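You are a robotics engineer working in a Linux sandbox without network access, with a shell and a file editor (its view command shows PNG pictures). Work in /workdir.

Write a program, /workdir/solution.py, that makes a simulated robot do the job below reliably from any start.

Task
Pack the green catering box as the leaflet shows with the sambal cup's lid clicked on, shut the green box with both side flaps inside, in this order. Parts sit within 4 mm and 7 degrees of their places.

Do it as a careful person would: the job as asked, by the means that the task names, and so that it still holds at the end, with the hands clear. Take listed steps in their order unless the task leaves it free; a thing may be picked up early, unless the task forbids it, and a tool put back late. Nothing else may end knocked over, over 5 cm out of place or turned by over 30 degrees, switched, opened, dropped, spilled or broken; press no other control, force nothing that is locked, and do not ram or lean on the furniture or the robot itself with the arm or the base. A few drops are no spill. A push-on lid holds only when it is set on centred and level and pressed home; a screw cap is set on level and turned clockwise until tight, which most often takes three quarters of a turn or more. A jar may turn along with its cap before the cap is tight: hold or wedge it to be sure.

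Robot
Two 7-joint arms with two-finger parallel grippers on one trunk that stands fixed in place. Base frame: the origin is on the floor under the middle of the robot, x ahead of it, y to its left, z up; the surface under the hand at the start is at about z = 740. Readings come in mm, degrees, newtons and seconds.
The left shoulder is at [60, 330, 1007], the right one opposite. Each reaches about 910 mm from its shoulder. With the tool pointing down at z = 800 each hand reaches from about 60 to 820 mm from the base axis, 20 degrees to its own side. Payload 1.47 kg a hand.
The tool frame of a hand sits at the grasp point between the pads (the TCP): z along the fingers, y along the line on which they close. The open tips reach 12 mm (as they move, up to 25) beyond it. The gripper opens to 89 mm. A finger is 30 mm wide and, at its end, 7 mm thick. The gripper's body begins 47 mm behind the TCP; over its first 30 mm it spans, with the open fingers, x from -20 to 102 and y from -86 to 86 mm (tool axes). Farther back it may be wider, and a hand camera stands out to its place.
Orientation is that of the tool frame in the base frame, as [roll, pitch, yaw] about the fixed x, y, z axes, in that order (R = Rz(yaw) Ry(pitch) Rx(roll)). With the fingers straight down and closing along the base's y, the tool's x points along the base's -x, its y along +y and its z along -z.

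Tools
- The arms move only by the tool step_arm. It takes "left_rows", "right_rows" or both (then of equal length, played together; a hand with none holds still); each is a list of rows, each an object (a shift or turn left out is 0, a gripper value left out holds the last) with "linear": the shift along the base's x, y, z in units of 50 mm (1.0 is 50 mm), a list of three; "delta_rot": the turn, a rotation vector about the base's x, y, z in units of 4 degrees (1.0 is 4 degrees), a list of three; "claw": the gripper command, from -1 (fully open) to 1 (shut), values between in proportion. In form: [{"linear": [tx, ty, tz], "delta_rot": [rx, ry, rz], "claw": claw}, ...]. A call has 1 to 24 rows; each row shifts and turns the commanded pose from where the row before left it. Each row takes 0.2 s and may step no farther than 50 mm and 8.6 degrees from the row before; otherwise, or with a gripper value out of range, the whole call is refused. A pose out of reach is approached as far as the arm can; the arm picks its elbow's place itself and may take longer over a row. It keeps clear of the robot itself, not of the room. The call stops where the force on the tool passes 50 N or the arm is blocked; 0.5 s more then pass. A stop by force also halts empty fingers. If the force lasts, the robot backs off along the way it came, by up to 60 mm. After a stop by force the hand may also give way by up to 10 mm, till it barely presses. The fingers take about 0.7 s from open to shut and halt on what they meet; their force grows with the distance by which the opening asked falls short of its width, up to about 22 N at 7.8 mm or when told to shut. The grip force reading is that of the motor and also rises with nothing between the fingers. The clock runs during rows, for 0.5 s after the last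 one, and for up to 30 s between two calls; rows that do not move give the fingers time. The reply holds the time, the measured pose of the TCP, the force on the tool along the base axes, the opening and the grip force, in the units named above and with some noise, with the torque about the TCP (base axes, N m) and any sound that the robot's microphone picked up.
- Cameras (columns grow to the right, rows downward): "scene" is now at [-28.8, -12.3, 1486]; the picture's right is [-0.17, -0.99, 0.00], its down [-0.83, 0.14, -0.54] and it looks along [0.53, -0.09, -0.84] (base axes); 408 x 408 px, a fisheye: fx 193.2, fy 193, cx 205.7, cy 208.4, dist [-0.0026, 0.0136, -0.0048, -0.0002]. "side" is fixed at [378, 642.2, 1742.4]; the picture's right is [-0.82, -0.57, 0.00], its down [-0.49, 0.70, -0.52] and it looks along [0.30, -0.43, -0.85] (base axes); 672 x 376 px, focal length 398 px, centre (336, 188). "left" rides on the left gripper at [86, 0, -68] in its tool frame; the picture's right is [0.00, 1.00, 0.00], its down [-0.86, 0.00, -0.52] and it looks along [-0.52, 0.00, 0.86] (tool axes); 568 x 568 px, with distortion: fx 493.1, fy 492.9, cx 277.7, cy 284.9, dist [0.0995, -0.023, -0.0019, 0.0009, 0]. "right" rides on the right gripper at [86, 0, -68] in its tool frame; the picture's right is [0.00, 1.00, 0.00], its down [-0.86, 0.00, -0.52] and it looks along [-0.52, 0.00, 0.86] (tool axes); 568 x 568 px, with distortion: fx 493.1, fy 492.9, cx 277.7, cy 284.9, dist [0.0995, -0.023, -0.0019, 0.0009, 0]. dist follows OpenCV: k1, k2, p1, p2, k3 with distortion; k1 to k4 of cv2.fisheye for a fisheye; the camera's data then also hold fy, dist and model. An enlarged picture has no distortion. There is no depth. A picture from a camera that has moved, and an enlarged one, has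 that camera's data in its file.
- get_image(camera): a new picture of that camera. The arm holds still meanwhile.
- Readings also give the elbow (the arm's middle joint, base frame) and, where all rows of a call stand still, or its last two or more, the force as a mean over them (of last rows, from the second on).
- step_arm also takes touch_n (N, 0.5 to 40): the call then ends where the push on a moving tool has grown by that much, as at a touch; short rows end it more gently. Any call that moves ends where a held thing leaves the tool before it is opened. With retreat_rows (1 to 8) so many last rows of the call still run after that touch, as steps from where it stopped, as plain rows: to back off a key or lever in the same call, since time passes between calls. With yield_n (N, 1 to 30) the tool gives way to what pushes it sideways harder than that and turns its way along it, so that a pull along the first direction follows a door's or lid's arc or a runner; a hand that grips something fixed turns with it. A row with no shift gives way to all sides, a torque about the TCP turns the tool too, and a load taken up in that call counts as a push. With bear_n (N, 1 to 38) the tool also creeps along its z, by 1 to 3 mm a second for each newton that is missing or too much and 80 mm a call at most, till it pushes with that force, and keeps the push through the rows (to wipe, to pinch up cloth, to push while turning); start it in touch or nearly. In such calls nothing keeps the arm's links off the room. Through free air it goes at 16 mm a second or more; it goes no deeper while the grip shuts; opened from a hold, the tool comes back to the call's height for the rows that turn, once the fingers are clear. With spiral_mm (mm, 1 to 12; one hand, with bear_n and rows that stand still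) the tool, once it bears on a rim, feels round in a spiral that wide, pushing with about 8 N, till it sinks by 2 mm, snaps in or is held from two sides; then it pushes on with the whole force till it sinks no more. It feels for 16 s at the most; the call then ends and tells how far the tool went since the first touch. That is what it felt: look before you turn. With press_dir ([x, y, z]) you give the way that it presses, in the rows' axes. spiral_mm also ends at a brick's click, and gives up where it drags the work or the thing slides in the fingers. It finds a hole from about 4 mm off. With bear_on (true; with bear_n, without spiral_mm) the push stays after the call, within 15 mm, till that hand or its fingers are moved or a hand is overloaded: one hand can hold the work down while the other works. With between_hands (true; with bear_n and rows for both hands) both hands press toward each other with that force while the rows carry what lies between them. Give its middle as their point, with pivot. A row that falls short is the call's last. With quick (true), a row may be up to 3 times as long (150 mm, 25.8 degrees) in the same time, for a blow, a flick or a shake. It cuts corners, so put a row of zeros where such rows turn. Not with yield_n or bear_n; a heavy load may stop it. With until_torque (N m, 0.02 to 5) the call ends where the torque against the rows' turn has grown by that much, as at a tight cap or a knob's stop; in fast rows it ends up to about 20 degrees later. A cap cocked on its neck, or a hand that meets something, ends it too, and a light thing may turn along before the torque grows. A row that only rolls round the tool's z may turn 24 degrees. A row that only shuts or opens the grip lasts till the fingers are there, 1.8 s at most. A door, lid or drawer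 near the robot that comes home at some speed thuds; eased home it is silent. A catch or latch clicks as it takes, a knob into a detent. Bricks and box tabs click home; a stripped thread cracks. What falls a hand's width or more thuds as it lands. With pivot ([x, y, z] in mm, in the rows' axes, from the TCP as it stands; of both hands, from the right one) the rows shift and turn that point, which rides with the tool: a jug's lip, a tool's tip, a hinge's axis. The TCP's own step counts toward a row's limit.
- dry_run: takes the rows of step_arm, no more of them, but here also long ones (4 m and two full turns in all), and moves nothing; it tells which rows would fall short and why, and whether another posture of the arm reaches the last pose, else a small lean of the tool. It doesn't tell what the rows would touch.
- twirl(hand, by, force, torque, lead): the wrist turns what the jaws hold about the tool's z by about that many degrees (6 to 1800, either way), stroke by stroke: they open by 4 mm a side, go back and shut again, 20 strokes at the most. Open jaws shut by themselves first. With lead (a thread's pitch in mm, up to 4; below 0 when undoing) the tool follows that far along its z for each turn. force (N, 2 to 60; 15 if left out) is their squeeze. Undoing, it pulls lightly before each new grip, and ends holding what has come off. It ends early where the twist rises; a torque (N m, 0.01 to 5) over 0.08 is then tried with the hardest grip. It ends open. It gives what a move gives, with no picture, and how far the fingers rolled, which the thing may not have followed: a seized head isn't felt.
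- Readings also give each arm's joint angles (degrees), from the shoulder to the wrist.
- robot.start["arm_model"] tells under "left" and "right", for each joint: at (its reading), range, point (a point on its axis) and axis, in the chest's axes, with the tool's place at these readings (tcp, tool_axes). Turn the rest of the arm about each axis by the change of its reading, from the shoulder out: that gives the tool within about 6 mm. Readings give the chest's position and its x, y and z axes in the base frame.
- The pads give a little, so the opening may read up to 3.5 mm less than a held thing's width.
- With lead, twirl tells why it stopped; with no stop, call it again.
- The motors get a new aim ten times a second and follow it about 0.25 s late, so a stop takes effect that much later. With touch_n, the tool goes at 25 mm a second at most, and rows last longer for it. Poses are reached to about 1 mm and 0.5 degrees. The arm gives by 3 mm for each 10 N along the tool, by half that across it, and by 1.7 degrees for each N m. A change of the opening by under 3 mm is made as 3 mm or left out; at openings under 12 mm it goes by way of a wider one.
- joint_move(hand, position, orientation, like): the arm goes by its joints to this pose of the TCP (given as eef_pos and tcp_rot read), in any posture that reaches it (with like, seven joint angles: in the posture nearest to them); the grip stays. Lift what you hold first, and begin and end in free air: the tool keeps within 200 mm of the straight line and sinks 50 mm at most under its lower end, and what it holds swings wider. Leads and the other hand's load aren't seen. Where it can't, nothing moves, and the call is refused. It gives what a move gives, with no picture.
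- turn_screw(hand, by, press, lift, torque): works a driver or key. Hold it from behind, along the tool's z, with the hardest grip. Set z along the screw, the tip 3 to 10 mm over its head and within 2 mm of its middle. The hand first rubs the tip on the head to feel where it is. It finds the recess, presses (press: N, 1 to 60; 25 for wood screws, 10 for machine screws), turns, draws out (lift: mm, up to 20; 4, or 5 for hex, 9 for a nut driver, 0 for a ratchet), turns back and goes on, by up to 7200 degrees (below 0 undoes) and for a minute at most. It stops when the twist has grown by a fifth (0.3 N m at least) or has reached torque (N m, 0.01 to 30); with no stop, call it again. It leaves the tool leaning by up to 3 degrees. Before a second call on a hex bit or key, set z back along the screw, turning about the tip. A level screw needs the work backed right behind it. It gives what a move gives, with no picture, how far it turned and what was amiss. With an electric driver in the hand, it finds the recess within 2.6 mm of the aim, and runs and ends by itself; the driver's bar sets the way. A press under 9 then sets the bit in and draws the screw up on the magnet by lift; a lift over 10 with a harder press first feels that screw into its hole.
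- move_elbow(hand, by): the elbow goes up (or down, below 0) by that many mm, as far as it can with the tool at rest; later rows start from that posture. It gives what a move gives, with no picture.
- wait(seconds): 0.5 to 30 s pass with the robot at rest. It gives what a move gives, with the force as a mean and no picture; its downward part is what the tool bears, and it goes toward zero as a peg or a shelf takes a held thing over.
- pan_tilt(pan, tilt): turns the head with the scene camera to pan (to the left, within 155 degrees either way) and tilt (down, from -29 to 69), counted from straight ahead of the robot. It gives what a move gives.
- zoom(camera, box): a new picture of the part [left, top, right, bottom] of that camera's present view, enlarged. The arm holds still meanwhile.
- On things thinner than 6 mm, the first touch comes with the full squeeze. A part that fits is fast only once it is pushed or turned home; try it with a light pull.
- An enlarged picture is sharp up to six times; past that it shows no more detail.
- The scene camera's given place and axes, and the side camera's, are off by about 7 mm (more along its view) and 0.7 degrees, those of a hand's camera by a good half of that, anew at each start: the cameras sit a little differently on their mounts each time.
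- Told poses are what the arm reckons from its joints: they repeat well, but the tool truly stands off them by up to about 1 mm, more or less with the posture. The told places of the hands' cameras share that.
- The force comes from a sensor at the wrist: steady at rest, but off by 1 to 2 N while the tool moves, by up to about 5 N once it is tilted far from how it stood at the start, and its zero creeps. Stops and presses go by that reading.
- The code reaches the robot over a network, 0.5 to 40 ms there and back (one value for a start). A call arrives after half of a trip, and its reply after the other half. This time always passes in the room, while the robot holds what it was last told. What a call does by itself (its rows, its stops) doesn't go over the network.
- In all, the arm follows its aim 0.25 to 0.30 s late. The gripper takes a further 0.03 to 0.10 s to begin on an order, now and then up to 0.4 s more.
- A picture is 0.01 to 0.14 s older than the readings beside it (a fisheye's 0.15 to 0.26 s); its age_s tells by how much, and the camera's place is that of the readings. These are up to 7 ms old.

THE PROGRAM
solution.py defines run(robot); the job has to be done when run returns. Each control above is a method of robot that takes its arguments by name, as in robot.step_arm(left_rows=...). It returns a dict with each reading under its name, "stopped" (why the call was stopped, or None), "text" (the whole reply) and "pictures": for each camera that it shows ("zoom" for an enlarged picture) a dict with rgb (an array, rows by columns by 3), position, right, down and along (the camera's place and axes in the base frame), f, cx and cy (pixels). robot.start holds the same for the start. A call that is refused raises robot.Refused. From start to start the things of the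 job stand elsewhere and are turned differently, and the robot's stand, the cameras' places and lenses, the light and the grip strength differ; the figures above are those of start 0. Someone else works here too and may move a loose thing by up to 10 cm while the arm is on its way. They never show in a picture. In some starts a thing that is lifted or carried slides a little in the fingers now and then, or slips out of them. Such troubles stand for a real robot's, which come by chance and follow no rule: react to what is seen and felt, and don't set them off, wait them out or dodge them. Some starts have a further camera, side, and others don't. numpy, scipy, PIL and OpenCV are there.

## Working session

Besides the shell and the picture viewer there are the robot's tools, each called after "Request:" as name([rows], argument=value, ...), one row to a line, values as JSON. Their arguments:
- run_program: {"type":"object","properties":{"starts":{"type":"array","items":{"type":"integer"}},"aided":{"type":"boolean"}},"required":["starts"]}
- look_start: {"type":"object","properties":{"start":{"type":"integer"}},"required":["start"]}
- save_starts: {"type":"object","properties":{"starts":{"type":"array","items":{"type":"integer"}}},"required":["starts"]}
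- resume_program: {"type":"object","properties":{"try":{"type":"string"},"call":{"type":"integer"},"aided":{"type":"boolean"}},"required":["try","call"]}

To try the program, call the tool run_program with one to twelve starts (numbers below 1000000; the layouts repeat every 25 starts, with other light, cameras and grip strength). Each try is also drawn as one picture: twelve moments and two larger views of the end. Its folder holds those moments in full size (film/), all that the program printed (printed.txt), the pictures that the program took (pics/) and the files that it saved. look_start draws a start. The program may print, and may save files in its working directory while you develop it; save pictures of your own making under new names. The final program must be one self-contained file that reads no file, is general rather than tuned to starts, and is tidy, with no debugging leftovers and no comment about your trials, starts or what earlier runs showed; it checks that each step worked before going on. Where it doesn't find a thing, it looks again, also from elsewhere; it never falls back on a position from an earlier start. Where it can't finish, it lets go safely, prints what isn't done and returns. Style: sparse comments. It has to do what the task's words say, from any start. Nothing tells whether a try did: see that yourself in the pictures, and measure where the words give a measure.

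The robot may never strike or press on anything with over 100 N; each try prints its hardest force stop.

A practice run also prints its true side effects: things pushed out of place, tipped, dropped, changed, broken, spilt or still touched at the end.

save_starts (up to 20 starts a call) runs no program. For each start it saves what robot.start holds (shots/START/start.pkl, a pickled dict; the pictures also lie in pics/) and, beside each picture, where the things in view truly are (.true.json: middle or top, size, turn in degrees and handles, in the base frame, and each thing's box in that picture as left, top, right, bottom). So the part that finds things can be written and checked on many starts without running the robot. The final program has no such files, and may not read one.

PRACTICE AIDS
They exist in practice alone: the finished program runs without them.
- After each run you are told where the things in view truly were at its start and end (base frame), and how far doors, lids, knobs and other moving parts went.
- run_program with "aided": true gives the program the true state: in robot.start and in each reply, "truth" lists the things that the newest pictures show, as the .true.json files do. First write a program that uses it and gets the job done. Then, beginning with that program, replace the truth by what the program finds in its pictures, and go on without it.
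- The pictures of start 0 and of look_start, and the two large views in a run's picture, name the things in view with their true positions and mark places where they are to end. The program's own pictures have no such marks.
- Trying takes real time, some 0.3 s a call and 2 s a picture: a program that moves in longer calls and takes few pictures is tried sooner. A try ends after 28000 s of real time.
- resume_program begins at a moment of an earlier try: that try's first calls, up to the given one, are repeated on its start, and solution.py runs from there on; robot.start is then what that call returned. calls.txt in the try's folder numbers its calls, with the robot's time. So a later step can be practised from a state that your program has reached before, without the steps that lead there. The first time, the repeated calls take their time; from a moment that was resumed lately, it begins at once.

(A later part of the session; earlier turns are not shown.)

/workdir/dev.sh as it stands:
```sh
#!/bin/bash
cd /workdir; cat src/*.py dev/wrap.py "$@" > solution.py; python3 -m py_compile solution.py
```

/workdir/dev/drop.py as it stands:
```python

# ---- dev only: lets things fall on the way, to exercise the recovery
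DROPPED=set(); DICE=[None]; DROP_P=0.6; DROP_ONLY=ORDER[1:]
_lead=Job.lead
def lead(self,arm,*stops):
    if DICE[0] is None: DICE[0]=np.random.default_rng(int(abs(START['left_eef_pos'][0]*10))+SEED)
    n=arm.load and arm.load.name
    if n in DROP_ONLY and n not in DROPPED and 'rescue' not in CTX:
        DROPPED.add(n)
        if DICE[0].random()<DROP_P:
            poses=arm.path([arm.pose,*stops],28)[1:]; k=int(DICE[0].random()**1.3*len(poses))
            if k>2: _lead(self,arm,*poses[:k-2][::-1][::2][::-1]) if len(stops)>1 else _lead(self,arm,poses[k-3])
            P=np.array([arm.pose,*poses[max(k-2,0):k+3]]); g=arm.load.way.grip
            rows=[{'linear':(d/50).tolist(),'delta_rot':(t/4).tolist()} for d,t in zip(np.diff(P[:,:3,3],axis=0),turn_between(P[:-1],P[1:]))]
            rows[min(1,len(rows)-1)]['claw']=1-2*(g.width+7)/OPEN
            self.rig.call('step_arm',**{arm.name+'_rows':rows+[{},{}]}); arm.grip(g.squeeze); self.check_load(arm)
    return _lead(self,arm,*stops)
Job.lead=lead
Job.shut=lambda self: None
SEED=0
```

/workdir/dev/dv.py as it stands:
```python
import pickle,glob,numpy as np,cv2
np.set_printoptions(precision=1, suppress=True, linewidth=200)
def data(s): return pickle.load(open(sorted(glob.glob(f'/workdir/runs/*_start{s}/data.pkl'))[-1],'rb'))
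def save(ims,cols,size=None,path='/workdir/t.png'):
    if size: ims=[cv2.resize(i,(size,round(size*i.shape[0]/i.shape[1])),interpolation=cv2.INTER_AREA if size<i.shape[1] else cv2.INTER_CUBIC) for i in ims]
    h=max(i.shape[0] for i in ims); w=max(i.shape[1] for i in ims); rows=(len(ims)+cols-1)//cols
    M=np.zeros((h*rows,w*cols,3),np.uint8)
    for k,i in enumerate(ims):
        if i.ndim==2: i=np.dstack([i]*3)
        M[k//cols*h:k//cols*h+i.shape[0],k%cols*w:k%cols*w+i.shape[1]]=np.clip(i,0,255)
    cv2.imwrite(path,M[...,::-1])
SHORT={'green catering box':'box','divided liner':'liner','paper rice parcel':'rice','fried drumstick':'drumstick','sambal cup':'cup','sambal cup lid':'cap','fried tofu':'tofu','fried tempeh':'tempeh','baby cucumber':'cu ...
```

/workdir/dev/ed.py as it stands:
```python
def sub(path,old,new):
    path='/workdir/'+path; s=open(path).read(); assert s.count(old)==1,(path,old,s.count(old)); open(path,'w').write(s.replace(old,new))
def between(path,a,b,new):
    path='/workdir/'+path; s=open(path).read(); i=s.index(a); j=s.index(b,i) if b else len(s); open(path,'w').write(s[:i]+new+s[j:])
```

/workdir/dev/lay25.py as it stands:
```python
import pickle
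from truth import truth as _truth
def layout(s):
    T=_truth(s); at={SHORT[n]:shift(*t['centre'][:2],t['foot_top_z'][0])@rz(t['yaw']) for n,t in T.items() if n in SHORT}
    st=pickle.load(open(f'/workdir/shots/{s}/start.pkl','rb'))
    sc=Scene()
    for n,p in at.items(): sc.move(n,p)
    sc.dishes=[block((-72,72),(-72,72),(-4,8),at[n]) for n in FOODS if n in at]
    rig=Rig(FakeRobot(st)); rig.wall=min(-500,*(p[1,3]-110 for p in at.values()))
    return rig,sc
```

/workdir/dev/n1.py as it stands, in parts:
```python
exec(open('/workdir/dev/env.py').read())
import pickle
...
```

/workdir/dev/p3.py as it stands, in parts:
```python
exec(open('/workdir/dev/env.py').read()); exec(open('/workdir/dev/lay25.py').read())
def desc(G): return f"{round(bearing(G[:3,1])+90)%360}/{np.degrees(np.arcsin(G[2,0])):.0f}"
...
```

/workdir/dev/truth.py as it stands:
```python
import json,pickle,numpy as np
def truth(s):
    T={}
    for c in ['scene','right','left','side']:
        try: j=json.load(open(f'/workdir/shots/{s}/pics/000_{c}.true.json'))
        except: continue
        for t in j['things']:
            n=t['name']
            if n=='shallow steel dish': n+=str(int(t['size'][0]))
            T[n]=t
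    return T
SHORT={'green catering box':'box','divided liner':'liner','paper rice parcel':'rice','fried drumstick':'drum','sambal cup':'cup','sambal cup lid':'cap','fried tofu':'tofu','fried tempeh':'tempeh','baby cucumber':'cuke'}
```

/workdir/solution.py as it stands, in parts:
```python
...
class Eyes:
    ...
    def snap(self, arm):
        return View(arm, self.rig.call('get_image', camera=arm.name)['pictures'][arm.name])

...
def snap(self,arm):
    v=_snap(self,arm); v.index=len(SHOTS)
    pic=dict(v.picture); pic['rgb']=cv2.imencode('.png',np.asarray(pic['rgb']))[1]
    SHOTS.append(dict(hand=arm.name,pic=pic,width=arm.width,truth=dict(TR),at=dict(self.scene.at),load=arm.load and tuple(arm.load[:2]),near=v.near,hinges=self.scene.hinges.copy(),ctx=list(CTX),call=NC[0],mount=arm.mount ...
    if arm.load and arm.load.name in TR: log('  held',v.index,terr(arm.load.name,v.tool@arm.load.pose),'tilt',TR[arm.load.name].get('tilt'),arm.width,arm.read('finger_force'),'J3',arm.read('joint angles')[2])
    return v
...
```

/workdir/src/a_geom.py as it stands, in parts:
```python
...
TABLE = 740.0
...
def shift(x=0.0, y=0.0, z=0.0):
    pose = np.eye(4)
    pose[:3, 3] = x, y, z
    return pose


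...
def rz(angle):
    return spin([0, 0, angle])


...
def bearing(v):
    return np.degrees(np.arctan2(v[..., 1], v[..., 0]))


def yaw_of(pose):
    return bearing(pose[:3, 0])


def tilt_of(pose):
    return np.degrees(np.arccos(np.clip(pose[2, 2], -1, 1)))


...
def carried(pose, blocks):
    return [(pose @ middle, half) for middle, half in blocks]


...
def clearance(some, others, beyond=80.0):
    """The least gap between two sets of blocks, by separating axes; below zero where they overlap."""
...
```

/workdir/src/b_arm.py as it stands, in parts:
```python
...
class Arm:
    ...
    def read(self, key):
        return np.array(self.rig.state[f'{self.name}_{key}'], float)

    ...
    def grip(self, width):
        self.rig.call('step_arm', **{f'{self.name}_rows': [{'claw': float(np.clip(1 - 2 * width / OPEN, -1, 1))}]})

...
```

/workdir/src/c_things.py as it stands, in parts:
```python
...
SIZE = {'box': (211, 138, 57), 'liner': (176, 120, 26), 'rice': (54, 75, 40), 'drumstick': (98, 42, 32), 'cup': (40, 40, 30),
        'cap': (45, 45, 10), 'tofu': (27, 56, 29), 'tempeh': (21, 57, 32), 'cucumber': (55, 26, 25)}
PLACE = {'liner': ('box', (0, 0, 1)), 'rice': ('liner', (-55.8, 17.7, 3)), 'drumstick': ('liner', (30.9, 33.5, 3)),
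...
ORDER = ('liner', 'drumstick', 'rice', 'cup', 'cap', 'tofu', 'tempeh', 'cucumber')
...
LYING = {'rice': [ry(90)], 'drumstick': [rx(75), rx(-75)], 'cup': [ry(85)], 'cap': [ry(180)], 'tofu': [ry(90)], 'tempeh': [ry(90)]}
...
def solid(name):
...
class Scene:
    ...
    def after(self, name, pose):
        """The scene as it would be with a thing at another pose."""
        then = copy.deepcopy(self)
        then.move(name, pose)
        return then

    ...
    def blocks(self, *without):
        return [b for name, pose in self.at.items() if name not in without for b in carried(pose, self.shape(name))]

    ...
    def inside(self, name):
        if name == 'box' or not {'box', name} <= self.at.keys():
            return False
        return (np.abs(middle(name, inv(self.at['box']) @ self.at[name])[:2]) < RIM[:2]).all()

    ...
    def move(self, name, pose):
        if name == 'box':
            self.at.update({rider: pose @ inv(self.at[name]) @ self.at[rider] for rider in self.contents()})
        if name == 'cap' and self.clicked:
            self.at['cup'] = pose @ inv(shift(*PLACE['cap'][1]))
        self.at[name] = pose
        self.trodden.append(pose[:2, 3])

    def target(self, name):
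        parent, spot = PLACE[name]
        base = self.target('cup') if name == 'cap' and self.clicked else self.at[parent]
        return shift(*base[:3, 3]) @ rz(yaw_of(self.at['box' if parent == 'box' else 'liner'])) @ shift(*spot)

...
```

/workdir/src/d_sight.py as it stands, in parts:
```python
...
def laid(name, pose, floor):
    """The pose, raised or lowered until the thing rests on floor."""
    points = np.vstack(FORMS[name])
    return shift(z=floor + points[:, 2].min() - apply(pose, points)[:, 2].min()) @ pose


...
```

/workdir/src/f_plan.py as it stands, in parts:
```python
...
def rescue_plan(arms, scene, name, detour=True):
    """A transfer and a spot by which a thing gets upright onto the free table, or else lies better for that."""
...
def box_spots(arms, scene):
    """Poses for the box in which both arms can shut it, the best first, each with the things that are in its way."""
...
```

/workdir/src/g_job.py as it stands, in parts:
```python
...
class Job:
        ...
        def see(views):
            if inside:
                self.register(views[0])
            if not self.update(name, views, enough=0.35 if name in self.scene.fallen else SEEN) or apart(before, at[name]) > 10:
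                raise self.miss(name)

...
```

```bash
cd /workdir; cat > dev/p9.py <<'EOF'
exec(open('/workdir/dev/env.py').read()); exec(open('/workdir/dev/lay25.py').read())
def desc(G): return f"{round(bearing(G[:3,1])+90)%360}/{np.degrees(np.arcsin(G[2,0])):.0f}/{np.degrees(np.arcsin(G[2,1])):.0f}"
seed=int(sys.argv[1]); rng=np.random.default_rng(seed); N=int(sys.argv[2]); names=sys.argv[3:] or list(LYING)+['cucumber']
for i in range(N):
    s=int(rng.integers(25)); rig,sc=layout(s); name=names[i%len(names)]
    pose=next(p for p,w in box_spots(rig.arms,sc) if not w or w==['liner']); sc.move('box',pose)
    for n in ORDER[:ORDER.index(name)]: sc.move(n,sc.target(n))
    rests=LYING.get(name,[np.eye(4)]); rest=rests[rng.integers(len(rests))]
    a,b=sc.at[name][:2,3],sc.at['box'][:2,3]
    for _ in range(1000):
        xy=a+(b-a)*rng.random()+rng.normal(size=2)*30
        P=laid(name,shift(*xy)@rz(rng.random()*360)@rest,TABLE)
        if clearance(carried(P,solid(name)),sc.blocks(name)+sc.dishes)>0 and not sc.after(name,P).inside(name): break
    sc.move(name,P); t=time.time(); gap=clearance(carried(P,solid(name)),sc.blocks(name))
    r=rescue_plan(rig.arms,sc,name)
    print(s,name,P[:2,3].round(),f'{yaw_of(P):.0f} gap {gap:.0f} {time.time()-t:.0f}s',r and f"{r[0].arm.name} cost {r[0].cost:.0f} pick {desc(P@r[0].grasp)} place {desc(r[1]@r[0].grasp)} tilt {tilt_of(r[1]):.0f} at {r[1][:3,3].round()} w {r[0].grip.width:.0f}/{r[0].grip.approach:.0f} out {r[0].out}",flush=True)
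EOF
export OMP_NUM_THREADS=1 OPENBLAS_NUM_THREADS=1; (timeout 500 python3 dev/p9.py 1 21 > /tmp/a.txt 2>&1 &); timeout 500 python3 dev/p9.py 2 21 > /tmp/b.txt 2>&1; sleep 5; cat /tmp/a.txt /tmp/b.txt
```

```text
11 rice [619. 187.] -162 gap 33 3s left cost 1 pick 288/-0/0 place 0/0/0 tilt 90 at [540. 260. 767.] w 36/56 out [0. 0. 1.]
12 drumstick [637.  32.] -99 gap 71 1s left cost 151 pick 261/59/-15 place 300/40/35 tilt 26 at [665.   5. 746.] w 33/54 out [0.  0.9 0.5]
0 cup [484. -39.] -11 gap 12 1s right cost 39 pick 349/-38/0 place 120/46/0 tilt 1 at [540. -60. 746.] w 40/60 out [ 0.6 -0.1  0.8]
10 cap [ 478. -226.] 41 gap 71 1s right cost 162 pick 116/62/-0 place 150/-54/0 tilt 64 at [ 476. -238.  788.] w 45/62 out [0. 0. 1.]
12 tofu [ 676. -235.] -176 gap 66 8s left cost 79 pick 4/62/0 place 90/-28/0 tilt 0 at [660. -60. 740.] w 52/73 out [0. 0. 1.]
24 tempeh [ 470. -128.] -41 gap 20 12s right cost 53 pick 139/62/0 place 330/-28/0 tilt 0 at [ 480. -240.  740.] w 55/75 out [0. 0. 1.]
18 cucumber [592. -67.] 76 gap 74 2s right cost 18 pick 346/-20/0 place 0/-16/0 tilt 4 at [601. -60. 741.] w 54/73 out [0. 0. 1.]
21 rice [590. 145.] -10 gap 47 39s left cost 44 pick 350/-20/0 place 300/64/0 tilt 6 at [719.  62. 746.] w 73/89 out [0. 0. 1.]
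20 drumstick [524.  83.] -34 gap 30 2s left cost 116 pick 326/17/30 place 0/12/-30 tilt 16 at [539. 176. 744.] w 35/56 out [0. 0. 1.]
7 cup [ 459. -136.] -54 gap 24 1s right cost 46 pick 126/53/0 place 90/-32/0 tilt 0 at [ 420. -180.  740.] w 40/60 out [ 0.5 -0.6  0.6]
5 cap [ 506. -191.] -8 gap 59 1s right cost 161 pick 127/62/-0 place 300/-54/0 tilt 64 at [ 482. -184.  788.] w 45/62 out [0. 0. 1.]
15 tofu [627. -91.] 90 gap 68 2s right cost 26 pick 0/-20/-0 place 330/-20/0 tilt 90 at [ 653. -133.  753.] w 25/46 out [0. 0. 1.]
20 rice [622. 188.] -144 gap 80 1s left cost 45 pick 216/-20/0 place 240/64/0 tilt 6 at [541. 182. 747.] w 73/89 out [0. 0. 1.]
6 drumstick [608.  32.] 14 gap 24 24s left cost 31 pick 14/-30/0 place 90/-30/0 tilt 75 at [495. 180. 755.] w 31/52 out [0. 0. 1.]
18 cup [ 556. -164.] -84 gap 51 1s right cost 38 pick 276/-38/0 place 90/46/0 tilt 1 at [ 600. -180.  746.] w 40/60 out [0. 0. 1.]
19 cap [ 509. -163.] 37 gap 43 1s right cost 161 pick 127/62/-0 place 150/-54/0 tilt 64 at [ 476. -178.  788.] w 45/62 out [0. 0. 1.]
10 tofu [ 515. -172.] -179 gap 44 1s left cost 90 pick 181/-30/0 place 0/56/0 tilt 4 at [ 539. -240.  749.] w 52/73 out [-0.5 -0.   0.9]
11 tempeh [ 670. -244.] 132 gap 51 16s right cost 10 pick 42/-0/-0 place 30/-0/0 tilt 90 at [ 608. -314.  750.] w 32/52 out [0. 0. 1.]
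23 cucumber [500. -48.] 76 gap 14 2s right cost 39 pick 346/-38/0 place 300/-36/0 tilt 2 at [ 420. -180.  740.] w 54/73 out [ 0.6 -0.2  0.8]
19 rice [606. 247.] -33 gap 67 0s left cost 42 pick 327/-20/0 place 240/64/0 tilt 6 at [541. 302. 747.] w 73/89 out [0. 0. 1.]
11 drumstick [622.  12.] 31 gap 15 5s left cost 67 pick 31/-36/15 place 60/-36/15 tilt 75 at [707.  68. 755.] w 30/51 out [0.4 0.5 0.8]
24 cup [516. -10.] -111 gap 19 5s left cost 125 pick 247/27/30 place 330/27/30 tilt 85 at [587.  67. 757.] w 40/60 out [0.6 0.3 0.7]
7 cap [ 565. -264.] 25 gap 80 13s right cost 162 pick 55/62/-0 place 240/-54/0 tilt 64 at [ 538. -244.  788.] w 45/62 out [0. 0. 1.]
22 tofu [ 672. -231.] 106 gap 69 1s right cost 45 pick 106/-38/0 place 90/50/0 tilt 2 at [ 660. -121.  747.] w 52/73 out [0. 0. 1.]
21 tempeh [ 505. -139.] 171 gap 42 1s right cost 85 pick 171/-30/0 place 120/60/0 tilt 0 at [ 480. -180.  748.] w 55/75 out [0. 0. 1.]
16 cucumber [617. -89.] 54 gap 28 1s right cost 35 pick 324/-30/0 place 300/-28/0 tilt 2 at [660.  -0. 740.] w 54/73 out [ 0.4 -0.3  0.9]
13 rice [539. 198.] 124 gap 28 1s left cost 44 pick 304/53/0 place 0/-36/0 tilt 1 at [480. 300. 740.] w 73/89 out [-0.4  0.7  0.6]
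1 drumstick [616. 191.] 44 gap 48 7s left cost 15 pick 44/-20/0 place 30/-20/0 tilt 75 at [652. 133. 755.] w 31/52 out [0. 0. 1.]
12 cup [ 504. -136.] -132 gap 22 2s right cost 48 pick 48/53/0 place 0/-32/0 tilt 0 at [ 420. -180.  740.] w 40/60 out [0. 0. 1.]
16 cap [ 587. -201.] 140 gap 44 1s right cost 160 pick 95/62/0 place 150/-54/0 tilt 64 at [ 536. -238.  788.] w 45/62 out [0. 0. 1.]
12 tofu [ 635. -142.] -141 gap 67 13s right cost 69 pick 39/62/0 place 300/-28/0 tilt 0 at [ 600. -180.  740.] w 52/73 out [-0.7 -0.6  0.5]
12 tempeh [ 595. -166.] -43 gap 61 1s right cost 44 pick 317/-30/0 place 120/60/0 tilt 0 at [ 600. -180.  748.] w 55/75 out [0. 0. 1.]
3 cucumber [ 576. -132.] -18 gap 31 2s right cost 29 pick 252/-30/0 place 300/-28/0 tilt 2 at [660. -60. 740.] w 54/73 out [0. 0. 1.]
```

```bash
cd /workdir; ./dev.sh dev/drop.py
```

```text
(no output)
```

Request:
run_program(starts=[21,22,23,24], aided=true)

```text
start 21: the program ran to its end; ended at 109 s after 66 calls; force stops 0; side effects: none; picture: runs/041_start21/film.png
truly, at the start (base frame, mm): green catering box middle [515.0, 53.0, 769.0], turned 12.0 degrees; divided liner middle [425.0, 328.0, 753.0], turned 134.0 degrees; paper rice parcel middle [706.0, 358.0, 764.0], turned -101.0 degrees; baby cucumber middle [654.0, -192.0, 756.0], turned -14.0 degrees; fried drumstick middle [685.0, 250.0, 760.0], turned -93.0 degrees; sambal cup middle [473.0, -127.0, 755.0], turned -158.0 degrees; fried tofu middle [650.0, -257.0, 758.0], turned -99.0 degrees; fried tempeh middle [646.0, -320.0, 760.0], turned -90.0 degrees; sambal cup lid middle [788.0, -87.0, 745.0], turned -73.0 degrees; box lid middle [496.0, 137.0, 865.0], turned to -8.1 degrees (shut 97.0, open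 0.0); lid side flap middle [377.0, 109.0, 856.0], turned to -0.0 degrees (shut 101.0, open 0.0); lid side flap middle [617.0, 162.0, 856.0], turned to -0.0 degrees (shut 101.0, open 0.0); shallow steel dish middle [650.0, -257.0, 746.0], turned -94.0 degrees; shallow steel dish middle [693.0, 294.0, 746.0], turned -101.0 degrees
truly, at the end (base frame, mm): green catering box middle [466.0, 36.0, 769.0], turned -90.0 degrees; divided liner middle [425.0, 328.0, 753.0], turned 134.0 degrees; paper rice parcel middle [706.0, 358.0, 764.0], turned -101.0 degrees; baby cucumber middle [654.0, -192.0, 756.0], turned -14.0 degrees; fried drumstick middle [685.0, 250.0, 760.0], turned -93.0 degrees; sambal cup middle [473.0, -127.0, 755.0], turned -158.0 degrees; fried tofu middle [650.0, -257.0, 758.0], turned -99.0 degrees; fried tempeh middle [646.0, -320.0, 760.0], turned -90.0 degrees; sambal cup lid middle [788.0, -87.0, 745.0], turned -73.0 degrees; lid side flap middle [551.0, 158.0, 856.0], turned to -0.0 degrees (shut 101.0, open 0.0); shallow steel dish middle [693.0, 294.0, 746.0], turned -101.0 degrees; box lid middle [553.0, 36.0, 864.0], turned to -8.7 degrees (shut 97.0, open 0.0); lid side flap middle [550.0, -87.0, 856.0], turned to -0.0 degrees (shut 101.0, open 0.0)
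truly, parts that move: box lid turns from 97 (shut) to 0 (open) degrees: -8.1 at the start, -8.7 to -8.1 on the way, -8.7 at the end; lid side flap turns from 101 (shut) to 0 (open) degrees: -0 at the start, -0 to -0 on the way, -0 at the end; lid side flap turns from 101 (shut) to 0 (open) degrees: -0 at the start, -0 to -0 on the way, -0 at the end; lid side flap turns from 101 (shut) to 0 (open) degrees: -0 at the start, -0 to -0 on the way, -0 at the end; lid side flap turns from 101 (shut) to 0 (open) degrees: -0 at the start, -0 to -0 on the way, -0 at the end; lid side flap turns from 101 (shut) to 0 (open) degrees: -0 at the start, -0 to -0 on the way, -0 at the end; lid side flap turns from 101 (shut) to 0 (open) degrees: -0 at the start, -0 to -0 on the way, -0 at the end; lid side flap turns from 101 (shut) to 0 (open) degrees: -0 at the start, -0 to -0 on the way, -0 at the end
^^^^^^^^^^
  File "solution.py", line 1548, in take
    see([self.eyes.snap(arm)] + views * (name == 'box' or tilt_of(at[name] @ hold) < 140))
                                ~~~~~~^~~~~~~~~~~~~~~~~~~~~~~~~~~~~~~~~~~~~~~~~~~~~~~~~~~
TypeError: can't multiply sequence by non-int of type 'numpy.bool'

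t=109 cpu=23 line[-292.   -41.    -1.5]-136 drum[-244.9  185.5   -0.5]-3 rice[-266.2  222.3   -0.5]-11 cup[162.6  31.5  -4.5] cap[122.6 346.5 -27.5] tofu[250.6 209.   -1. ]-9 temp[283.2 205.   -0.5]-0 cucu[283.6 228.8  -1. ]76

start 22: the program ran to its end; ended at 50 s after 24 calls; force stops 0; side effects: none; picture: runs/041_start22/film.png
truly, at the start (base frame, mm): green catering box middle [551.0, -87.0, 769.0], turned 23.0 degrees; divided liner middle [512.0, 119.0, 753.0], turned -20.0 degrees; paper rice parcel middle [722.0, 272.0, 764.0], turned -85.0 degrees; baby cucumber middle [742.0, -296.0, 756.0], turned 14.0 degrees; fried drumstick middle [732.0, 163.0, 760.0], turned -77.0 degrees; sambal cup middle [434.0, -311.0, 755.0], turned -46.0 degrees; fried tofu middle [769.0, -355.0, 758.0], turned -71.0 degrees; fried tempeh middle [795.0, -412.0, 760.0], turned -62.0 degrees; sambal cup lid middle [599.0, -251.0, 745.0], turned -68.0 degrees; box lid middle [518.0, -7.0, 865.0], turned to -8.1 degrees (shut 97.0, open 0.0); lid side flap middle [405.0, -57.0, 856.0], turned to -0.0 degrees (shut 101.0, open 0.0); lid side flap middle [632.0, 38.0, 856.0], turned to -0.0 degrees (shut 101.0, open 0.0); shallow steel dish middle [769.0, -355.0, 746.0], turned -66.0 degrees; shallow steel dish middle [728.0, 207.0, 746.0], turned -85.0 degrees
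truly, at the end (base frame, mm): green catering box middle [551.0, -87.0, 769.0], turned 23.0 degrees; divided liner middle [512.0, 119.0, 753.0], turned -20.0 degrees; paper rice parcel middle [722.0, 272.0, 764.0], turned -85.0 degrees; baby cucumber middle [742.0, -296.0, 756.0], turned 14.0 degrees; fried drumstick middle [732.0, 163.0, 760.0], turned -77.0 degrees; sambal cup middle [434.0, -311.0, 755.0], turned -46.0 degrees; fried tofu middle [769.0, -355.0, 758.0], turned -71.0 degrees; fried tempeh middle [795.0, -412.0, 760.0], turned -62.0 degrees; sambal cup lid middle [599.0, -251.0, 745.0], turned -68.0 degrees; box lid middle [518.0, -7.0, 865.0], turned to -8.1 degrees (shut 97.0, open 0.0); lid side flap middle [632.0, 38.0, 856.0], turned to -0.0 degrees (shut 101.0, open 0.0); lid side flap middle [405.0, -57.0, 856.0], turned to -0.0 degrees (shut 101.0, open 0.0); shallow steel dish middle [728.0, 207.0, 746.0], turned -85.0 degrees; leaflet middle [925.0, 295.0, 873.0], turned -90.0 degrees
truly, parts that move: box lid turns from 97 (shut) to 0 (open) degrees: -8.1 at the start, -8.1 to -8.1 on the way, -8.1 at the end; lid side flap turns from 101 (shut) to 0 (open) degrees: -0 at the start, -0 to -0 on the way, -0 at the end; lid side flap turns from 101 (shut) to 0 (open) degrees: -0 at the start, -0 to -0 on the way, -0 at the end; lid side flap turns from 101 (shut) to 0 (open) degrees: -0 at the start, -0 to -0 on the way, -0 at the end
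^^^^^^^^^^
  File "solution.py", line 1548, in take
    see([self.eyes.snap(arm)] + views * (name == 'box' or tilt_of(at[name] @ hold) < 140))
                                ~~~~~~^~~~~~~~~~~~~~~~~~~~~~~~~~~~~~~~~~~~~~~~~~~~~~~~~~~
TypeError: can't multiply sequence by non-int of type 'numpy.bool'

t=50 cpu=18 line[ 44.6 204.9  -1.5]-43 drum[233.4 125.9  -0.5]-100 rice[353.5 245.9  -0.5]72 cup[-195.6 -136.    -4.5] cap[ -20.3 -145.2  -27.5] tofu[  53.6 -306.9   -1. ]86 temp[  24.8 -369.5   -0.5]-85 cucu[ 149.8 -226.2   -1. ]-9

start 23: the program ran to its end; ended at 102 s after 63 calls; force stops 0; side effects: none; picture: runs/041_start23/film.png
truly, at the start (base frame, mm): green catering box middle [417.0, 98.0, 769.0], turned -111.0 degrees; divided liner middle [459.0, 361.0, 753.0], turned 3.0 degrees; paper rice parcel middle [730.0, 368.0, 764.0], turned -95.0 degrees; baby cucumber middle [604.0, -73.0, 756.0], turned -9.0 degrees; fried drumstick middle [720.0, 259.0, 760.0], turned -87.0 degrees; sambal cup middle [797.0, -142.0, 755.0], turned -89.0 degrees; fried tofu middle [605.0, -138.0, 758.0], turned -94.0 degrees; fried tempeh middle [607.0, -201.0, 760.0], turned -85.0 degrees; sambal cup lid middle [401.0, -198.0, 745.0], turned 141.0 degrees; lid side flap middle [450.0, -47.0, 856.0], turned to -0.0 degrees (shut 101.0, open 0.0); lid side flap middle [540.0, 182.0, 856.0], turned to -0.0 degrees (shut 101.0, open 0.0); box lid middle [497.0, 67.0, 865.0], turned to -8.1 degrees (shut 97.0, open 0.0); shallow steel dish middle [605.0, -138.0, 746.0], turned -89.0 degrees; shallow steel dish middle [724.0, 304.0, 746.0], turned -95.0 degrees
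truly, at the end (base frame, mm): green catering box middle [403.0, -1.0, 769.0], turned -90.0 degrees; divided liner middle [459.0, 361.0, 753.0], turned 3.0 degrees; paper rice parcel middle [730.0, 368.0, 764.0], turned -95.0 degrees; baby cucumber middle [604.0, -73.0, 756.0], turned -9.0 degrees; fried drumstick middle [720.0, 259.0, 760.0], turned -87.0 degrees; sambal cup middle [797.0, -142.0, 755.0], turned -89.0 degrees; fried tofu middle [605.0, -138.0, 758.0], turned -94.0 degrees; fried tempeh middle [607.0, -201.0, 760.0], turned -85.0 degrees; sambal cup lid middle [401.0, -198.0, 745.0], turned 141.0 degrees; lid side flap middle [489.0, 121.0, 856.0], turned to -0.0 degrees (shut 101.0, open 0.0); shallow steel dish middle [724.0, 304.0, 746.0], turned -95.0 degrees; lid side flap middle [487.0, -124.0, 856.0], turned to -0.0 degrees (shut 101.0, open 0.0); box lid middle [491.0, -2.0, 864.0], turned to -9.0 degrees (shut 97.0, open 0.0)
truly, parts that move: lid side flap turns from 101 (shut) to 0 (open) degrees: -0 at the start, -0 to -0 on the way, -0 at the end; lid side flap turns from 101 (shut) to 0 (open) degrees: -0 at the start, -0 to -0 on the way, -0 at the end; box lid turns from 97 (shut) to 0 (open) degrees: -8.1 at the start, -9 to -8.1 on the way, -9 at the end; lid side flap turns from 101 (shut) to 0 (open) degrees: -0 at the start, -0 to -0 on the way, -0 at the end; lid side flap turns from 101 (shut) to 0 (open) degrees: -0 at the start, -0 to -0 on the way, -0 at the end; lid side flap turns from 101 (shut) to 0 (open) degrees: -0 at the start, -0 to -0 on the way, -0 at the end; lid side flap turns from 101 (shut) to 0 (open) degrees: -0 at the start, -0 to -0 on the way, -0 at the end; lid side flap turns from 101 (shut) to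 0 (open) degrees: -0 at the start, -0 to -0 on the way, -0 at the end
^^^^^^^^^^
  File "solution.py", line 1548, in take
    see([self.eyes.snap(arm)] + views * (name == 'box' or tilt_of(at[name] @ hold) < 140))
                                ~~~~~~^~~~~~~~~~~~~~~~~~~~~~~~~~~~~~~~~~~~~~~~~~~~~~~~~~~
TypeError: can't multiply sequence by non-int of type 'numpy.bool'

t=102 cpu=23 line[-362.    56.    -1.5]93 drum[-290.9  283.5   -0.5]3 rice[-313.2  309.3   -0.5]-5 cup[140.6 418.5  -4.5] cap[196.6  22.5 -27.5] tofu[ 94.6 227.   -1. ]-4 temp[127.2 229.   -0.5]5 cucu[127.6 241.8  -1. ]81

start 24: the program ran to its end; ended at 111 s after 69 calls; force stops 0; side effects: none; picture: runs/041_start24/film.png
truly, at the start (base frame, mm): green catering box middle [500.0, 120.0, 769.0], turned -163.0 degrees; divided liner middle [553.0, 425.0, 753.0], turned -94.0 degrees; paper rice parcel middle [740.0, 405.0, 764.0], turned -98.0 degrees; baby cucumber middle [680.0, -134.0, 756.0], turned -28.0 degrees; fried drumstick middle [724.0, 296.0, 760.0], turned -90.0 degrees; sambal cup middle [644.0, -20.0, 755.0], turned -107.0 degrees; fried tofu middle [661.0, -196.0, 758.0], turned -113.0 degrees; fried tempeh middle [642.0, -256.0, 760.0], turned -104.0 degrees; sambal cup lid middle [798.0, -308.0, 745.0], turned -151.0 degrees; lid side flap middle [408.0, 4.0, 856.0], turned to -0.0 degrees (shut 101.0, open 0.0); box lid middle [525.0, 38.0, 865.0], turned to -8.1 degrees (shut 97.0, open 0.0); lid side flap middle [642.0, 76.0, 856.0], turned to -0.0 degrees (shut 101.0, open 0.0); shallow steel dish middle [661.0, -196.0, 746.0], turned -108.0 degrees
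truly, at the end (base frame, mm): green catering box middle [402.0, 0.0, 769.0], turned -90.0 degrees; divided liner middle [553.0, 425.0, 753.0], turned -94.0 degrees; paper rice parcel middle [740.0, 405.0, 764.0], turned -98.0 degrees; baby cucumber middle [680.0, -134.0, 756.0], turned -28.0 degrees; fried drumstick middle [724.0, 296.0, 760.0], turned -90.0 degrees; sambal cup middle [644.0, -20.0, 755.0], turned -107.0 degrees; fried tofu middle [661.0, -196.0, 758.0], turned -113.0 degrees; fried tempeh middle [642.0, -256.0, 760.0], turned -104.0 degrees; sambal cup lid middle [798.0, -308.0, 745.0], turned -151.0 degrees; shallow steel dish middle [730.0, 340.0, 746.0], turned -98.0 degrees; lid side flap middle [487.0, 124.0, 856.0], turned to -0.0 degrees (shut 101.0, open 0.0); leaflet middle [926.0, 459.0, 873.0], turned -90.0 degrees; lid side flap middle [489.0, -122.0, 856.0], turned to -0.0 degrees (shut 101.0, open 0.0); box lid middle [490.0, 1.0, 864.0], turned to -9.7 degrees (shut 97.0, open 0.0)
truly, parts that move: lid side flap turns from 101 (shut) to 0 (open) degrees: -0 at the start, -0 to -0 on the way, -0 at the end; box lid turns from 97 (shut) to 0 (open) degrees: -8.1 at the start, -9.7 to -8.1 on the way, -9.7 at the end; lid side flap turns from 101 (shut) to 0 (open) degrees: -0 at the start, -0 to -0 on the way, -0 at the end; lid side flap turns from 101 (shut) to 0 (open) degrees: -0 at the start, -0 to -0 on the way, -0 at the end; lid side flap turns from 101 (shut) to 0 (open) degrees: -0 at the start, -0 to -0 on the way, -0 at the end; lid side flap turns from 101 (shut) to 0 (open) degrees: -0 at the start, -0 to -0 on the way, -0 at the end; lid side flap turns from 101 (shut) to 0 (open) degrees: -0 at the start, -0 to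 -0 on the way, -0 at the end; lid side flap turns from 101 (shut) to 0 (open) degrees: -0 at the start, -0 to -0 on the way, -0 at the end
^^^^^^^^^^
  File "solution.py", line 1548, in take
    see([self.eyes.snap(arm)] + views * (name == 'box' or tilt_of(at[name] @ hold) < 140))
                                ~~~~~~^~~~~~~~~~~~~~~~~~~~~~~~~~~~~~~~~~~~~~~~~~~~~~~~~~~
TypeError: can't multiply sequence by non-int of type 'numpy.bool'

t=111 cpu=23 line[-425.   151.    -1.5]-4 drum[-326.9  288.5   -0.5]0 rice[-349.2  320.3   -0.5]-8 cup[ 19.6 266.5  -4.5] cap[307.6 420.5 -27.5] tofu[153.6 284.   -1. ]-23 temp[183.2 265.   -0.5]-14 cucu[189.6 318.8  -1. ]62
```

```bash
cd /workdir; grep -n -E "(\]|views|dishes|lying|\)) \* (\(|int|bool|detour|[a-z_]+ )" src/*.py | grep -E "\] \* |views \* |dishes \* |lying \* |\[\]\) \* " | cut -c1-220
```

```text
src/d_sight.py:36:    return rays * lo[:, None] * half + (0, 0, half[2])
src/d_sight.py:40:    rings = [ring(1, 0, 20)[:, [2, 0, 1]] * (0, wide, high) + (x, 0, z) for x, z, wide, high in sections]
src/d_sight.py:79:        normal = unit(np.subtract(b, a))[::-1] * (-1, 1)
src/d_sight.py:135:        return np.stack([p['cx'] + p['f'] * (x * gain + 2 * p1 * x * y + p2 * (r + 2 * x * x)),
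src/d_sight.py:158:            normal = unit(flat[b] - flat[a])[:, ::-1] * (1, -1)
src/d_sight.py:178:        aside = 1.2 * normals[:, None, ::-1] * (1, -1)
src/d_sight.py:186:            faint, fitting = 0.012 + 0.03 * rgb[:, 5:-5, 1], like[:, 2:-8] * (1 - 0.75 * like[:, 8:-2] * (tone != 'rice'))
src/e_eyes.py:133:            return [(view, name, cover, model(SAMBAL))] * int(inward) + [(view, 'rice', cover, model(FORMS[name]))] * int(tilt_of(guess) > 40)
src/e_eyes.py:175:        rests, near = [np.eye(4)] + LYING.get(name, []) * (name != 'cap'), norm(GRID - point[:2]) < 45
src/f_plan.py:122:    return any(room_for_hand(pick, opening, obstacles + scene.dishes * (name not in FOODS)) > 0 for pick in picks[reached])
src/f_plan.py:212:    for rest in [np.eye(4)] + lying * detour:
src/g_job.py:169:            fit = self.eyes.search(name, views, [np.eye(4)] + LYING.get(name, []) * (name == 'cup'), allowed=allowed)[0]
src/g_job.py:264:        openings = [grip.squeeze] + [grip.squeeze - 1.3, grip.squeeze - 2.6] * (name in FOODS)
src/g_job.py:266:            openings = [grip.squeeze + 2.2] * (name in self.scene.fallen) + [grip.squeeze]
src/g_job.py:297:        see([self.eyes.snap(arm)] + views * (name == 'box' or tilt_of(at[name] @ hold) < 140))
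src/g_job.py:348:        aside = [shift(*(-d * unit(above[:3, 0] * (1, 1, 0)))) @ above for d in (40, 25)]
```

```bash
cd /workdir; python3 - <<'EOF'
exec(open('dev/ed.py').read())
sub('src/g_job.py',"see([self.eyes.snap(arm)] + views * (name == 'box' or tilt_of(at[name] @ hold) < 140))","see([self.eyes.snap(arm)] + (views if name == 'box' or tilt_of(at[name] @ hold) < 140 else []))")
EOF
./dev.sh dev/drop.py; python3 -m pyflakes solution.py 2>&1 | head
```

```text
python3.13: No module named pyflakes
```

Request:
run_program(starts=[21,22,23], aided=true)

```text
start 21: the program ran to its end; ended at 1413 s after 965 calls; force stops 0; side effects: none; picture: runs/042_start21/film.png
truly, at the start (base frame, mm): green catering box middle [515.0, 53.0, 769.0], turned 12.0 degrees; divided liner middle [425.0, 328.0, 753.0], turned 134.0 degrees; paper rice parcel middle [706.0, 358.0, 764.0], turned -101.0 degrees; baby cucumber middle [654.0, -192.0, 756.0], turned -14.0 degrees; fried drumstick middle [685.0, 250.0, 760.0], turned -93.0 degrees; sambal cup middle [473.0, -127.0, 755.0], turned -158.0 degrees; fried tofu middle [650.0, -257.0, 758.0], turned -99.0 degrees; fried tempeh middle [646.0, -320.0, 760.0], turned -90.0 degrees; sambal cup lid middle [788.0, -87.0, 745.0], turned -73.0 degrees; box lid middle [496.0, 137.0, 865.0], turned to -8.1 degrees (shut 97.0, open 0.0); lid side flap middle [377.0, 109.0, 856.0], turned to -0.0 degrees (shut 101.0, open 0.0); lid side flap middle [617.0, 162.0, 856.0], turned to -0.0 degrees (shut 101.0, open 0.0); shallow steel dish middle [650.0, -257.0, 746.0], turned -94.0 degrees; shallow steel dish middle [693.0, 294.0, 746.0], turned -101.0 degrees
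truly, at the end (base frame, mm): green catering box middle [464.0, 36.0, 769.0], turned -89.0 degrees; divided liner middle [465.0, 34.0, 754.0], turned -90.0 degrees; paper rice parcel middle [481.0, 91.0, 763.0], turned 91.0 degrees; baby cucumber middle [423.0, 89.0, 756.0], turned 92.0 degrees; fried drumstick middle [499.0, 4.0, 760.0], turned -89.0 degrees; sambal cup middle [439.0, 36.0, 758.0], turned -41.0 degrees; fried tofu middle [441.0, -7.0, 758.0], turned -89.0 degrees; fried tempeh middle [440.0, -39.0, 759.0], turned -87.0 degrees; sambal cup lid middle [439.0, 36.0, 772.0], turned -160.0 degrees; lid side flap middle [549.0, 160.0, 855.0], turned to -0.1 degrees (shut 101.0, open 0.0); lid side flap middle [552.0, -85.0, 855.0], turned to -0.1 degrees (shut 101.0, open 0.0); box lid middle [553.0, 37.0, 864.0], turned to -10.3 degrees (shut 97.0, open 0.0)
truly, parts that move: box lid turns from 97 (shut) to 0 (open) degrees: -8.1 at the start, -10.3 to -8.1 on the way, -10.3 at the end; lid side flap turns from 101 (shut) to 0 (open) degrees: -0 at the start, -0 to -0 on the way, -0 at the end; lid side flap turns from 101 (shut) to 0 (open) degrees: -0 at the start, -0 to -0 on the way, -0 at the end; lid side flap turns from 101 (shut) to 0 (open) degrees: -0 at the start, -0 to -0 on the way, -0 at the end; lid side flap turns from 101 (shut) to 0 (open) degrees: -0 at the start, -0 to -0 on the way, -0 at the end; lid side flap turns from 101 (shut) to 0 (open) degrees: -0 at the start, -0 to -0 on the way, -0 at the end; lid side flap turns from 101 (shut) to 0 (open) degrees: -0 at the start, -0 to -0 on the way, -0 at the end; lid side flap turns from 101 (shut) to 0 (open) degrees: -0 at the start, -0 to -0 on the way, -0 at the end
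Trying again: stopped in row 4 (left hand): the force on the tool changed by as much as was asked; the commanded pose now lies on the row's line, as far along as the tool got
Trying again: the drumstick slipped out of the fingers
Trying again: the tempeh slipped out of the fingers
Trying again: the tempeh slipped out of the fingers
Trying again: the cucumber slipped out of the fingers
Trying again: the cucumber slipped out of the fingers
t=1413 cpu=477 line[ 2.   1.  -0.5]-1 drum[ 1.7  0.9 -0.5]0 rice[ 1.1  0.3 -1.5]0 cup[-0.8 -0.5 -1.5] cap[-0.8 -0.5 -0.5] tofu[ 0.2  1.3 -1. ]0 temp[ 1.8 -0.3 -1.5]2 cucu[ 1.9  0.7 -1. ]1

start 22: the program ran to its end; ended at 1210 s after 641 calls; force stops 0; side effects: none; picture: runs/042_start22/film.png
truly, at the start (base frame, mm): green catering box middle [551.0, -87.0, 769.0], turned 23.0 degrees; divided liner middle [512.0, 119.0, 753.0], turned -20.0 degrees; paper rice parcel middle [722.0, 272.0, 764.0], turned -85.0 degrees; baby cucumber middle [742.0, -296.0, 756.0], turned 14.0 degrees; fried drumstick middle [732.0, 163.0, 760.0], turned -77.0 degrees; sambal cup middle [434.0, -311.0, 755.0], turned -46.0 degrees; fried tofu middle [769.0, -355.0, 758.0], turned -71.0 degrees; fried tempeh middle [795.0, -412.0, 760.0], turned -62.0 degrees; sambal cup lid middle [599.0, -251.0, 745.0], turned -68.0 degrees; box lid middle [518.0, -7.0, 865.0], turned to -8.1 degrees (shut 97.0, open 0.0); lid side flap middle [405.0, -57.0, 856.0], turned to -0.0 degrees (shut 101.0, open 0.0); lid side flap middle [632.0, 38.0, 856.0], turned to -0.0 degrees (shut 101.0, open 0.0); shallow steel dish middle [769.0, -355.0, 746.0], turned -66.0 degrees; shallow steel dish middle [728.0, 207.0, 746.0], turned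 -85.0 degrees
truly, at the end (base frame, mm): green catering box middle [433.0, 2.0, 769.0], turned -90.0 degrees; divided liner middle [433.0, 1.0, 754.0], turned -90.0 degrees; paper rice parcel middle [451.0, 57.0, 763.0], turned -90.0 degrees; baby cucumber middle [741.0, -295.0, 756.0], turned 14.0 degrees; fried drumstick middle [467.0, -29.0, 760.0], turned -89.0 degrees; sambal cup middle [407.0, 1.0, 758.0], turned 69.0 degrees; fried tofu middle [674.0, -225.0, 752.0], turned -13.0 degrees; fried tempeh middle [794.0, -412.0, 760.0], turned -62.0 degrees; sambal cup lid middle [407.0, 1.0, 772.0], turned 12.0 degrees; lid side flap middle [520.0, -121.0, 856.0], turned to -0.0 degrees (shut 101.0, open 0.0); shallow steel dish middle [768.0, -355.0, 746.0], turned -65.0 degrees; box lid middle [522.0, 2.0, 864.0], turned to -9.7 degrees (shut 97.0, open 0.0); lid side flap middle [519.0, 125.0, 856.0], turned to -0.0 degrees (shut 101.0, open 0.0); sweet soy bottle middle [921.0, -500.0, 829.0], turned -90.0 degrees
truly, parts that move: box lid turns from 97 (shut) to 0 (open) degrees: -8.1 at the start, -9.7 to -8.1 on the way, -9.7 at the end; lid side flap turns from 101 (shut) to 0 (open) degrees: -0 at the start, -0 to -0 on the way, -0 at the end; lid side flap turns from 101 (shut) to 0 (open) degrees: -0 at the start, -0 to -0 on the way, -0 at the end; lid side flap turns from 101 (shut) to 0 (open) degrees: -0 at the start, -0 to -0 on the way, -0 at the end; lid side flap turns from 101 (shut) to 0 (open) degrees: -0 at the start, -0 to -0 on the way, -0 at the end; lid side flap turns from 101 (shut) to 0 (open) degrees: -0 at the start, -0 to -0 on the way, -0 at the end; lid side flap turns from 101 (shut) to 0 (open) degrees: -0 at the start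, -0 to -0 on the way, -0 at the end; lid side flap turns from 101 (shut) to 0 (open) degrees: -0 at the start, -0 to -0 on the way, -0 at the end
Trying again: the rice slipped out of the fingers
Trying again: the cap slipped out of the fingers
Trying again: the tofu slipped out of the fingers
Trying again: the tofu slipped out of the fingers
Trying again: the tofu slipped out of the fingers
Trying again: the tofu slipped out of the fingers
Trying again: the tofu slipped out of the fingers
SKIP tofu the tofu slipped out of the fingers
in ('box', 'liner') or self.scene.stands(name):
                                   ~~~~~~~~~~~~~~~~~^^^^^^
  File "solution.py", line 439, in stands
    return tilt_of(self.at[name]) < 1 and self.at[name][2, 3] < TABLE + (30 if name == 'cap' else 6)
                   ~~~~~~~^^^^^^
KeyError: 'tofu'

t=1210 cpu=1227 line[ 1.   0.  -0.5]0 drum[ 0.1  0.5 -0.5]1 rice[ 0.8  0.3 -1.5]-0 cup[ 0.6 -1.5 -1.5] cap[ 0.6 -1.5 -0.5] tofu[184.6 266.   -7. ]77 temp[341.2 386.   -0.5]28 cucu[352.6 348.8  -1. ]-76

start 23: the program ran to its end; ended at 3713 s after 1120 calls; force stops 0; side effects: none; picture: runs/042_start23/film.png
truly, at the start (base frame, mm): green catering box middle [417.0, 98.0, 769.0], turned -111.0 degrees; divided liner middle [459.0, 361.0, 753.0], turned 3.0 degrees; paper rice parcel middle [730.0, 368.0, 764.0], turned -95.0 degrees; baby cucumber middle [604.0, -73.0, 756.0], turned -9.0 degrees; fried drumstick middle [720.0, 259.0, 760.0], turned -87.0 degrees; sambal cup middle [797.0, -142.0, 755.0], turned -89.0 degrees; fried tofu middle [605.0, -138.0, 758.0], turned -94.0 degrees; fried tempeh middle [607.0, -201.0, 760.0], turned -85.0 degrees; sambal cup lid middle [401.0, -198.0, 745.0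], turned 141.0 degrees; lid side flap middle [450.0, -47.0, 856.0], turned to -0.0 degrees (shut 101.0, open 0.0); lid side flap middle [540.0, 182.0, 856.0], turned to -0.0 degrees (shut 101.0, open 0.0); box lid middle [497.0, 67.0, 865.0], turned to -8.1 degrees (shut 97.0, open 0.0); shallow steel dish middle [605.0, -138.0, 746.0], turned -89.0 degrees; shallow steel dish middle [724.0, 304.0, 746.0], turned -95.0 degrees
truly, at the end (base frame, mm): green catering box middle [401.0, -1.0, 769.0], turned -90.0 degrees; divided liner middle [402.0, -1.0, 754.0], turned -89.0 degrees; paper rice parcel middle [419.0, 55.0, 763.0], turned 92.0 degrees; baby cucumber middle [604.0, -73.0, 756.0], turned -9.0 degrees; fried drumstick middle [436.0, -31.0, 760.0], turned -90.0 degrees; sambal cup middle [493.0, -210.0, 755.0], turned -14.0 degrees; fried tofu middle [605.0, -138.0, 758.0], turned -94.0 degrees; fried tempeh middle [607.0, -201.0, 760.0], turned -85.0 degrees; sambal cup lid middle [401.0, -198.0, 745.0], turned 141.0 degrees; box lid middle [489.0, 0.0, 864.0], turned to -9.2 degrees (shut 97.0, open 0.0); lid side flap middle [488.0, -123.0, 856.0], turned to -0.0 degrees (shut 101.0, open 0.0); lid side flap middle [486.0, 122.0, 856.0], turned to -0.0 degrees (shut 101.0, open 0.0); shallow steel dish middle [605.0, -138.0, 746.0], turned -89.0 degrees
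truly, parts that move: lid side flap turns from 101 (shut) to 0 (open) degrees: -0 at the start, -0 to -0 on the way, -0 at the end; lid side flap turns from 101 (shut) to 0 (open) degrees: -0 at the start, -0 to -0 on the way, -0 at the end; box lid turns from 97 (shut) to 0 (open) degrees: -8.1 at the start, -9.2 to -8.1 on the way, -9.2 at the end; lid side flap turns from 101 (shut) to 0 (open) degrees: -0 at the start, -0 to -0 on the way, -0 at the end; lid side flap turns from 101 (shut) to 0 (open) degrees: -0 at the start, -0 to -0 on the way, -0 at the end; lid side flap turns from 101 (shut) to 0 (open) degrees: -0 at the start, -0 to -0 on the way, -0 at the end; lid side flap turns from 101 (shut) to 0 (open) degrees: -0 at the start, -0 to -0 on the way, -0 at the end; lid side flap turns from 101 (shut) to 0 (open) degrees: -0 at the start, -0 to -0 on the way, -0 at the end
Trying again: the drumstick slipped out of the fingers
Trying again: the cup slipped out of the fingers
Trying again: the cup is out of reach
Trying again: the cup is not where it was
Trying again: the cup was not found
Trying again: the cup is out of reach
Not done: the cup is out of reach
t=3713 cpu=6766 line[ 0.   1.  -0.5]1 drum[-0.9  1.5 -0.5]0 rice[-0.2  0.3 -1.5]2 cup[208.6 116.5  -4.5] cap[196.6  24.5 -27.5] tofu[ 94.6 229.   -1. ]-4 temp[127.2 231.   -0.5]5 cucu[127.6 243.8  -1. ]81
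```

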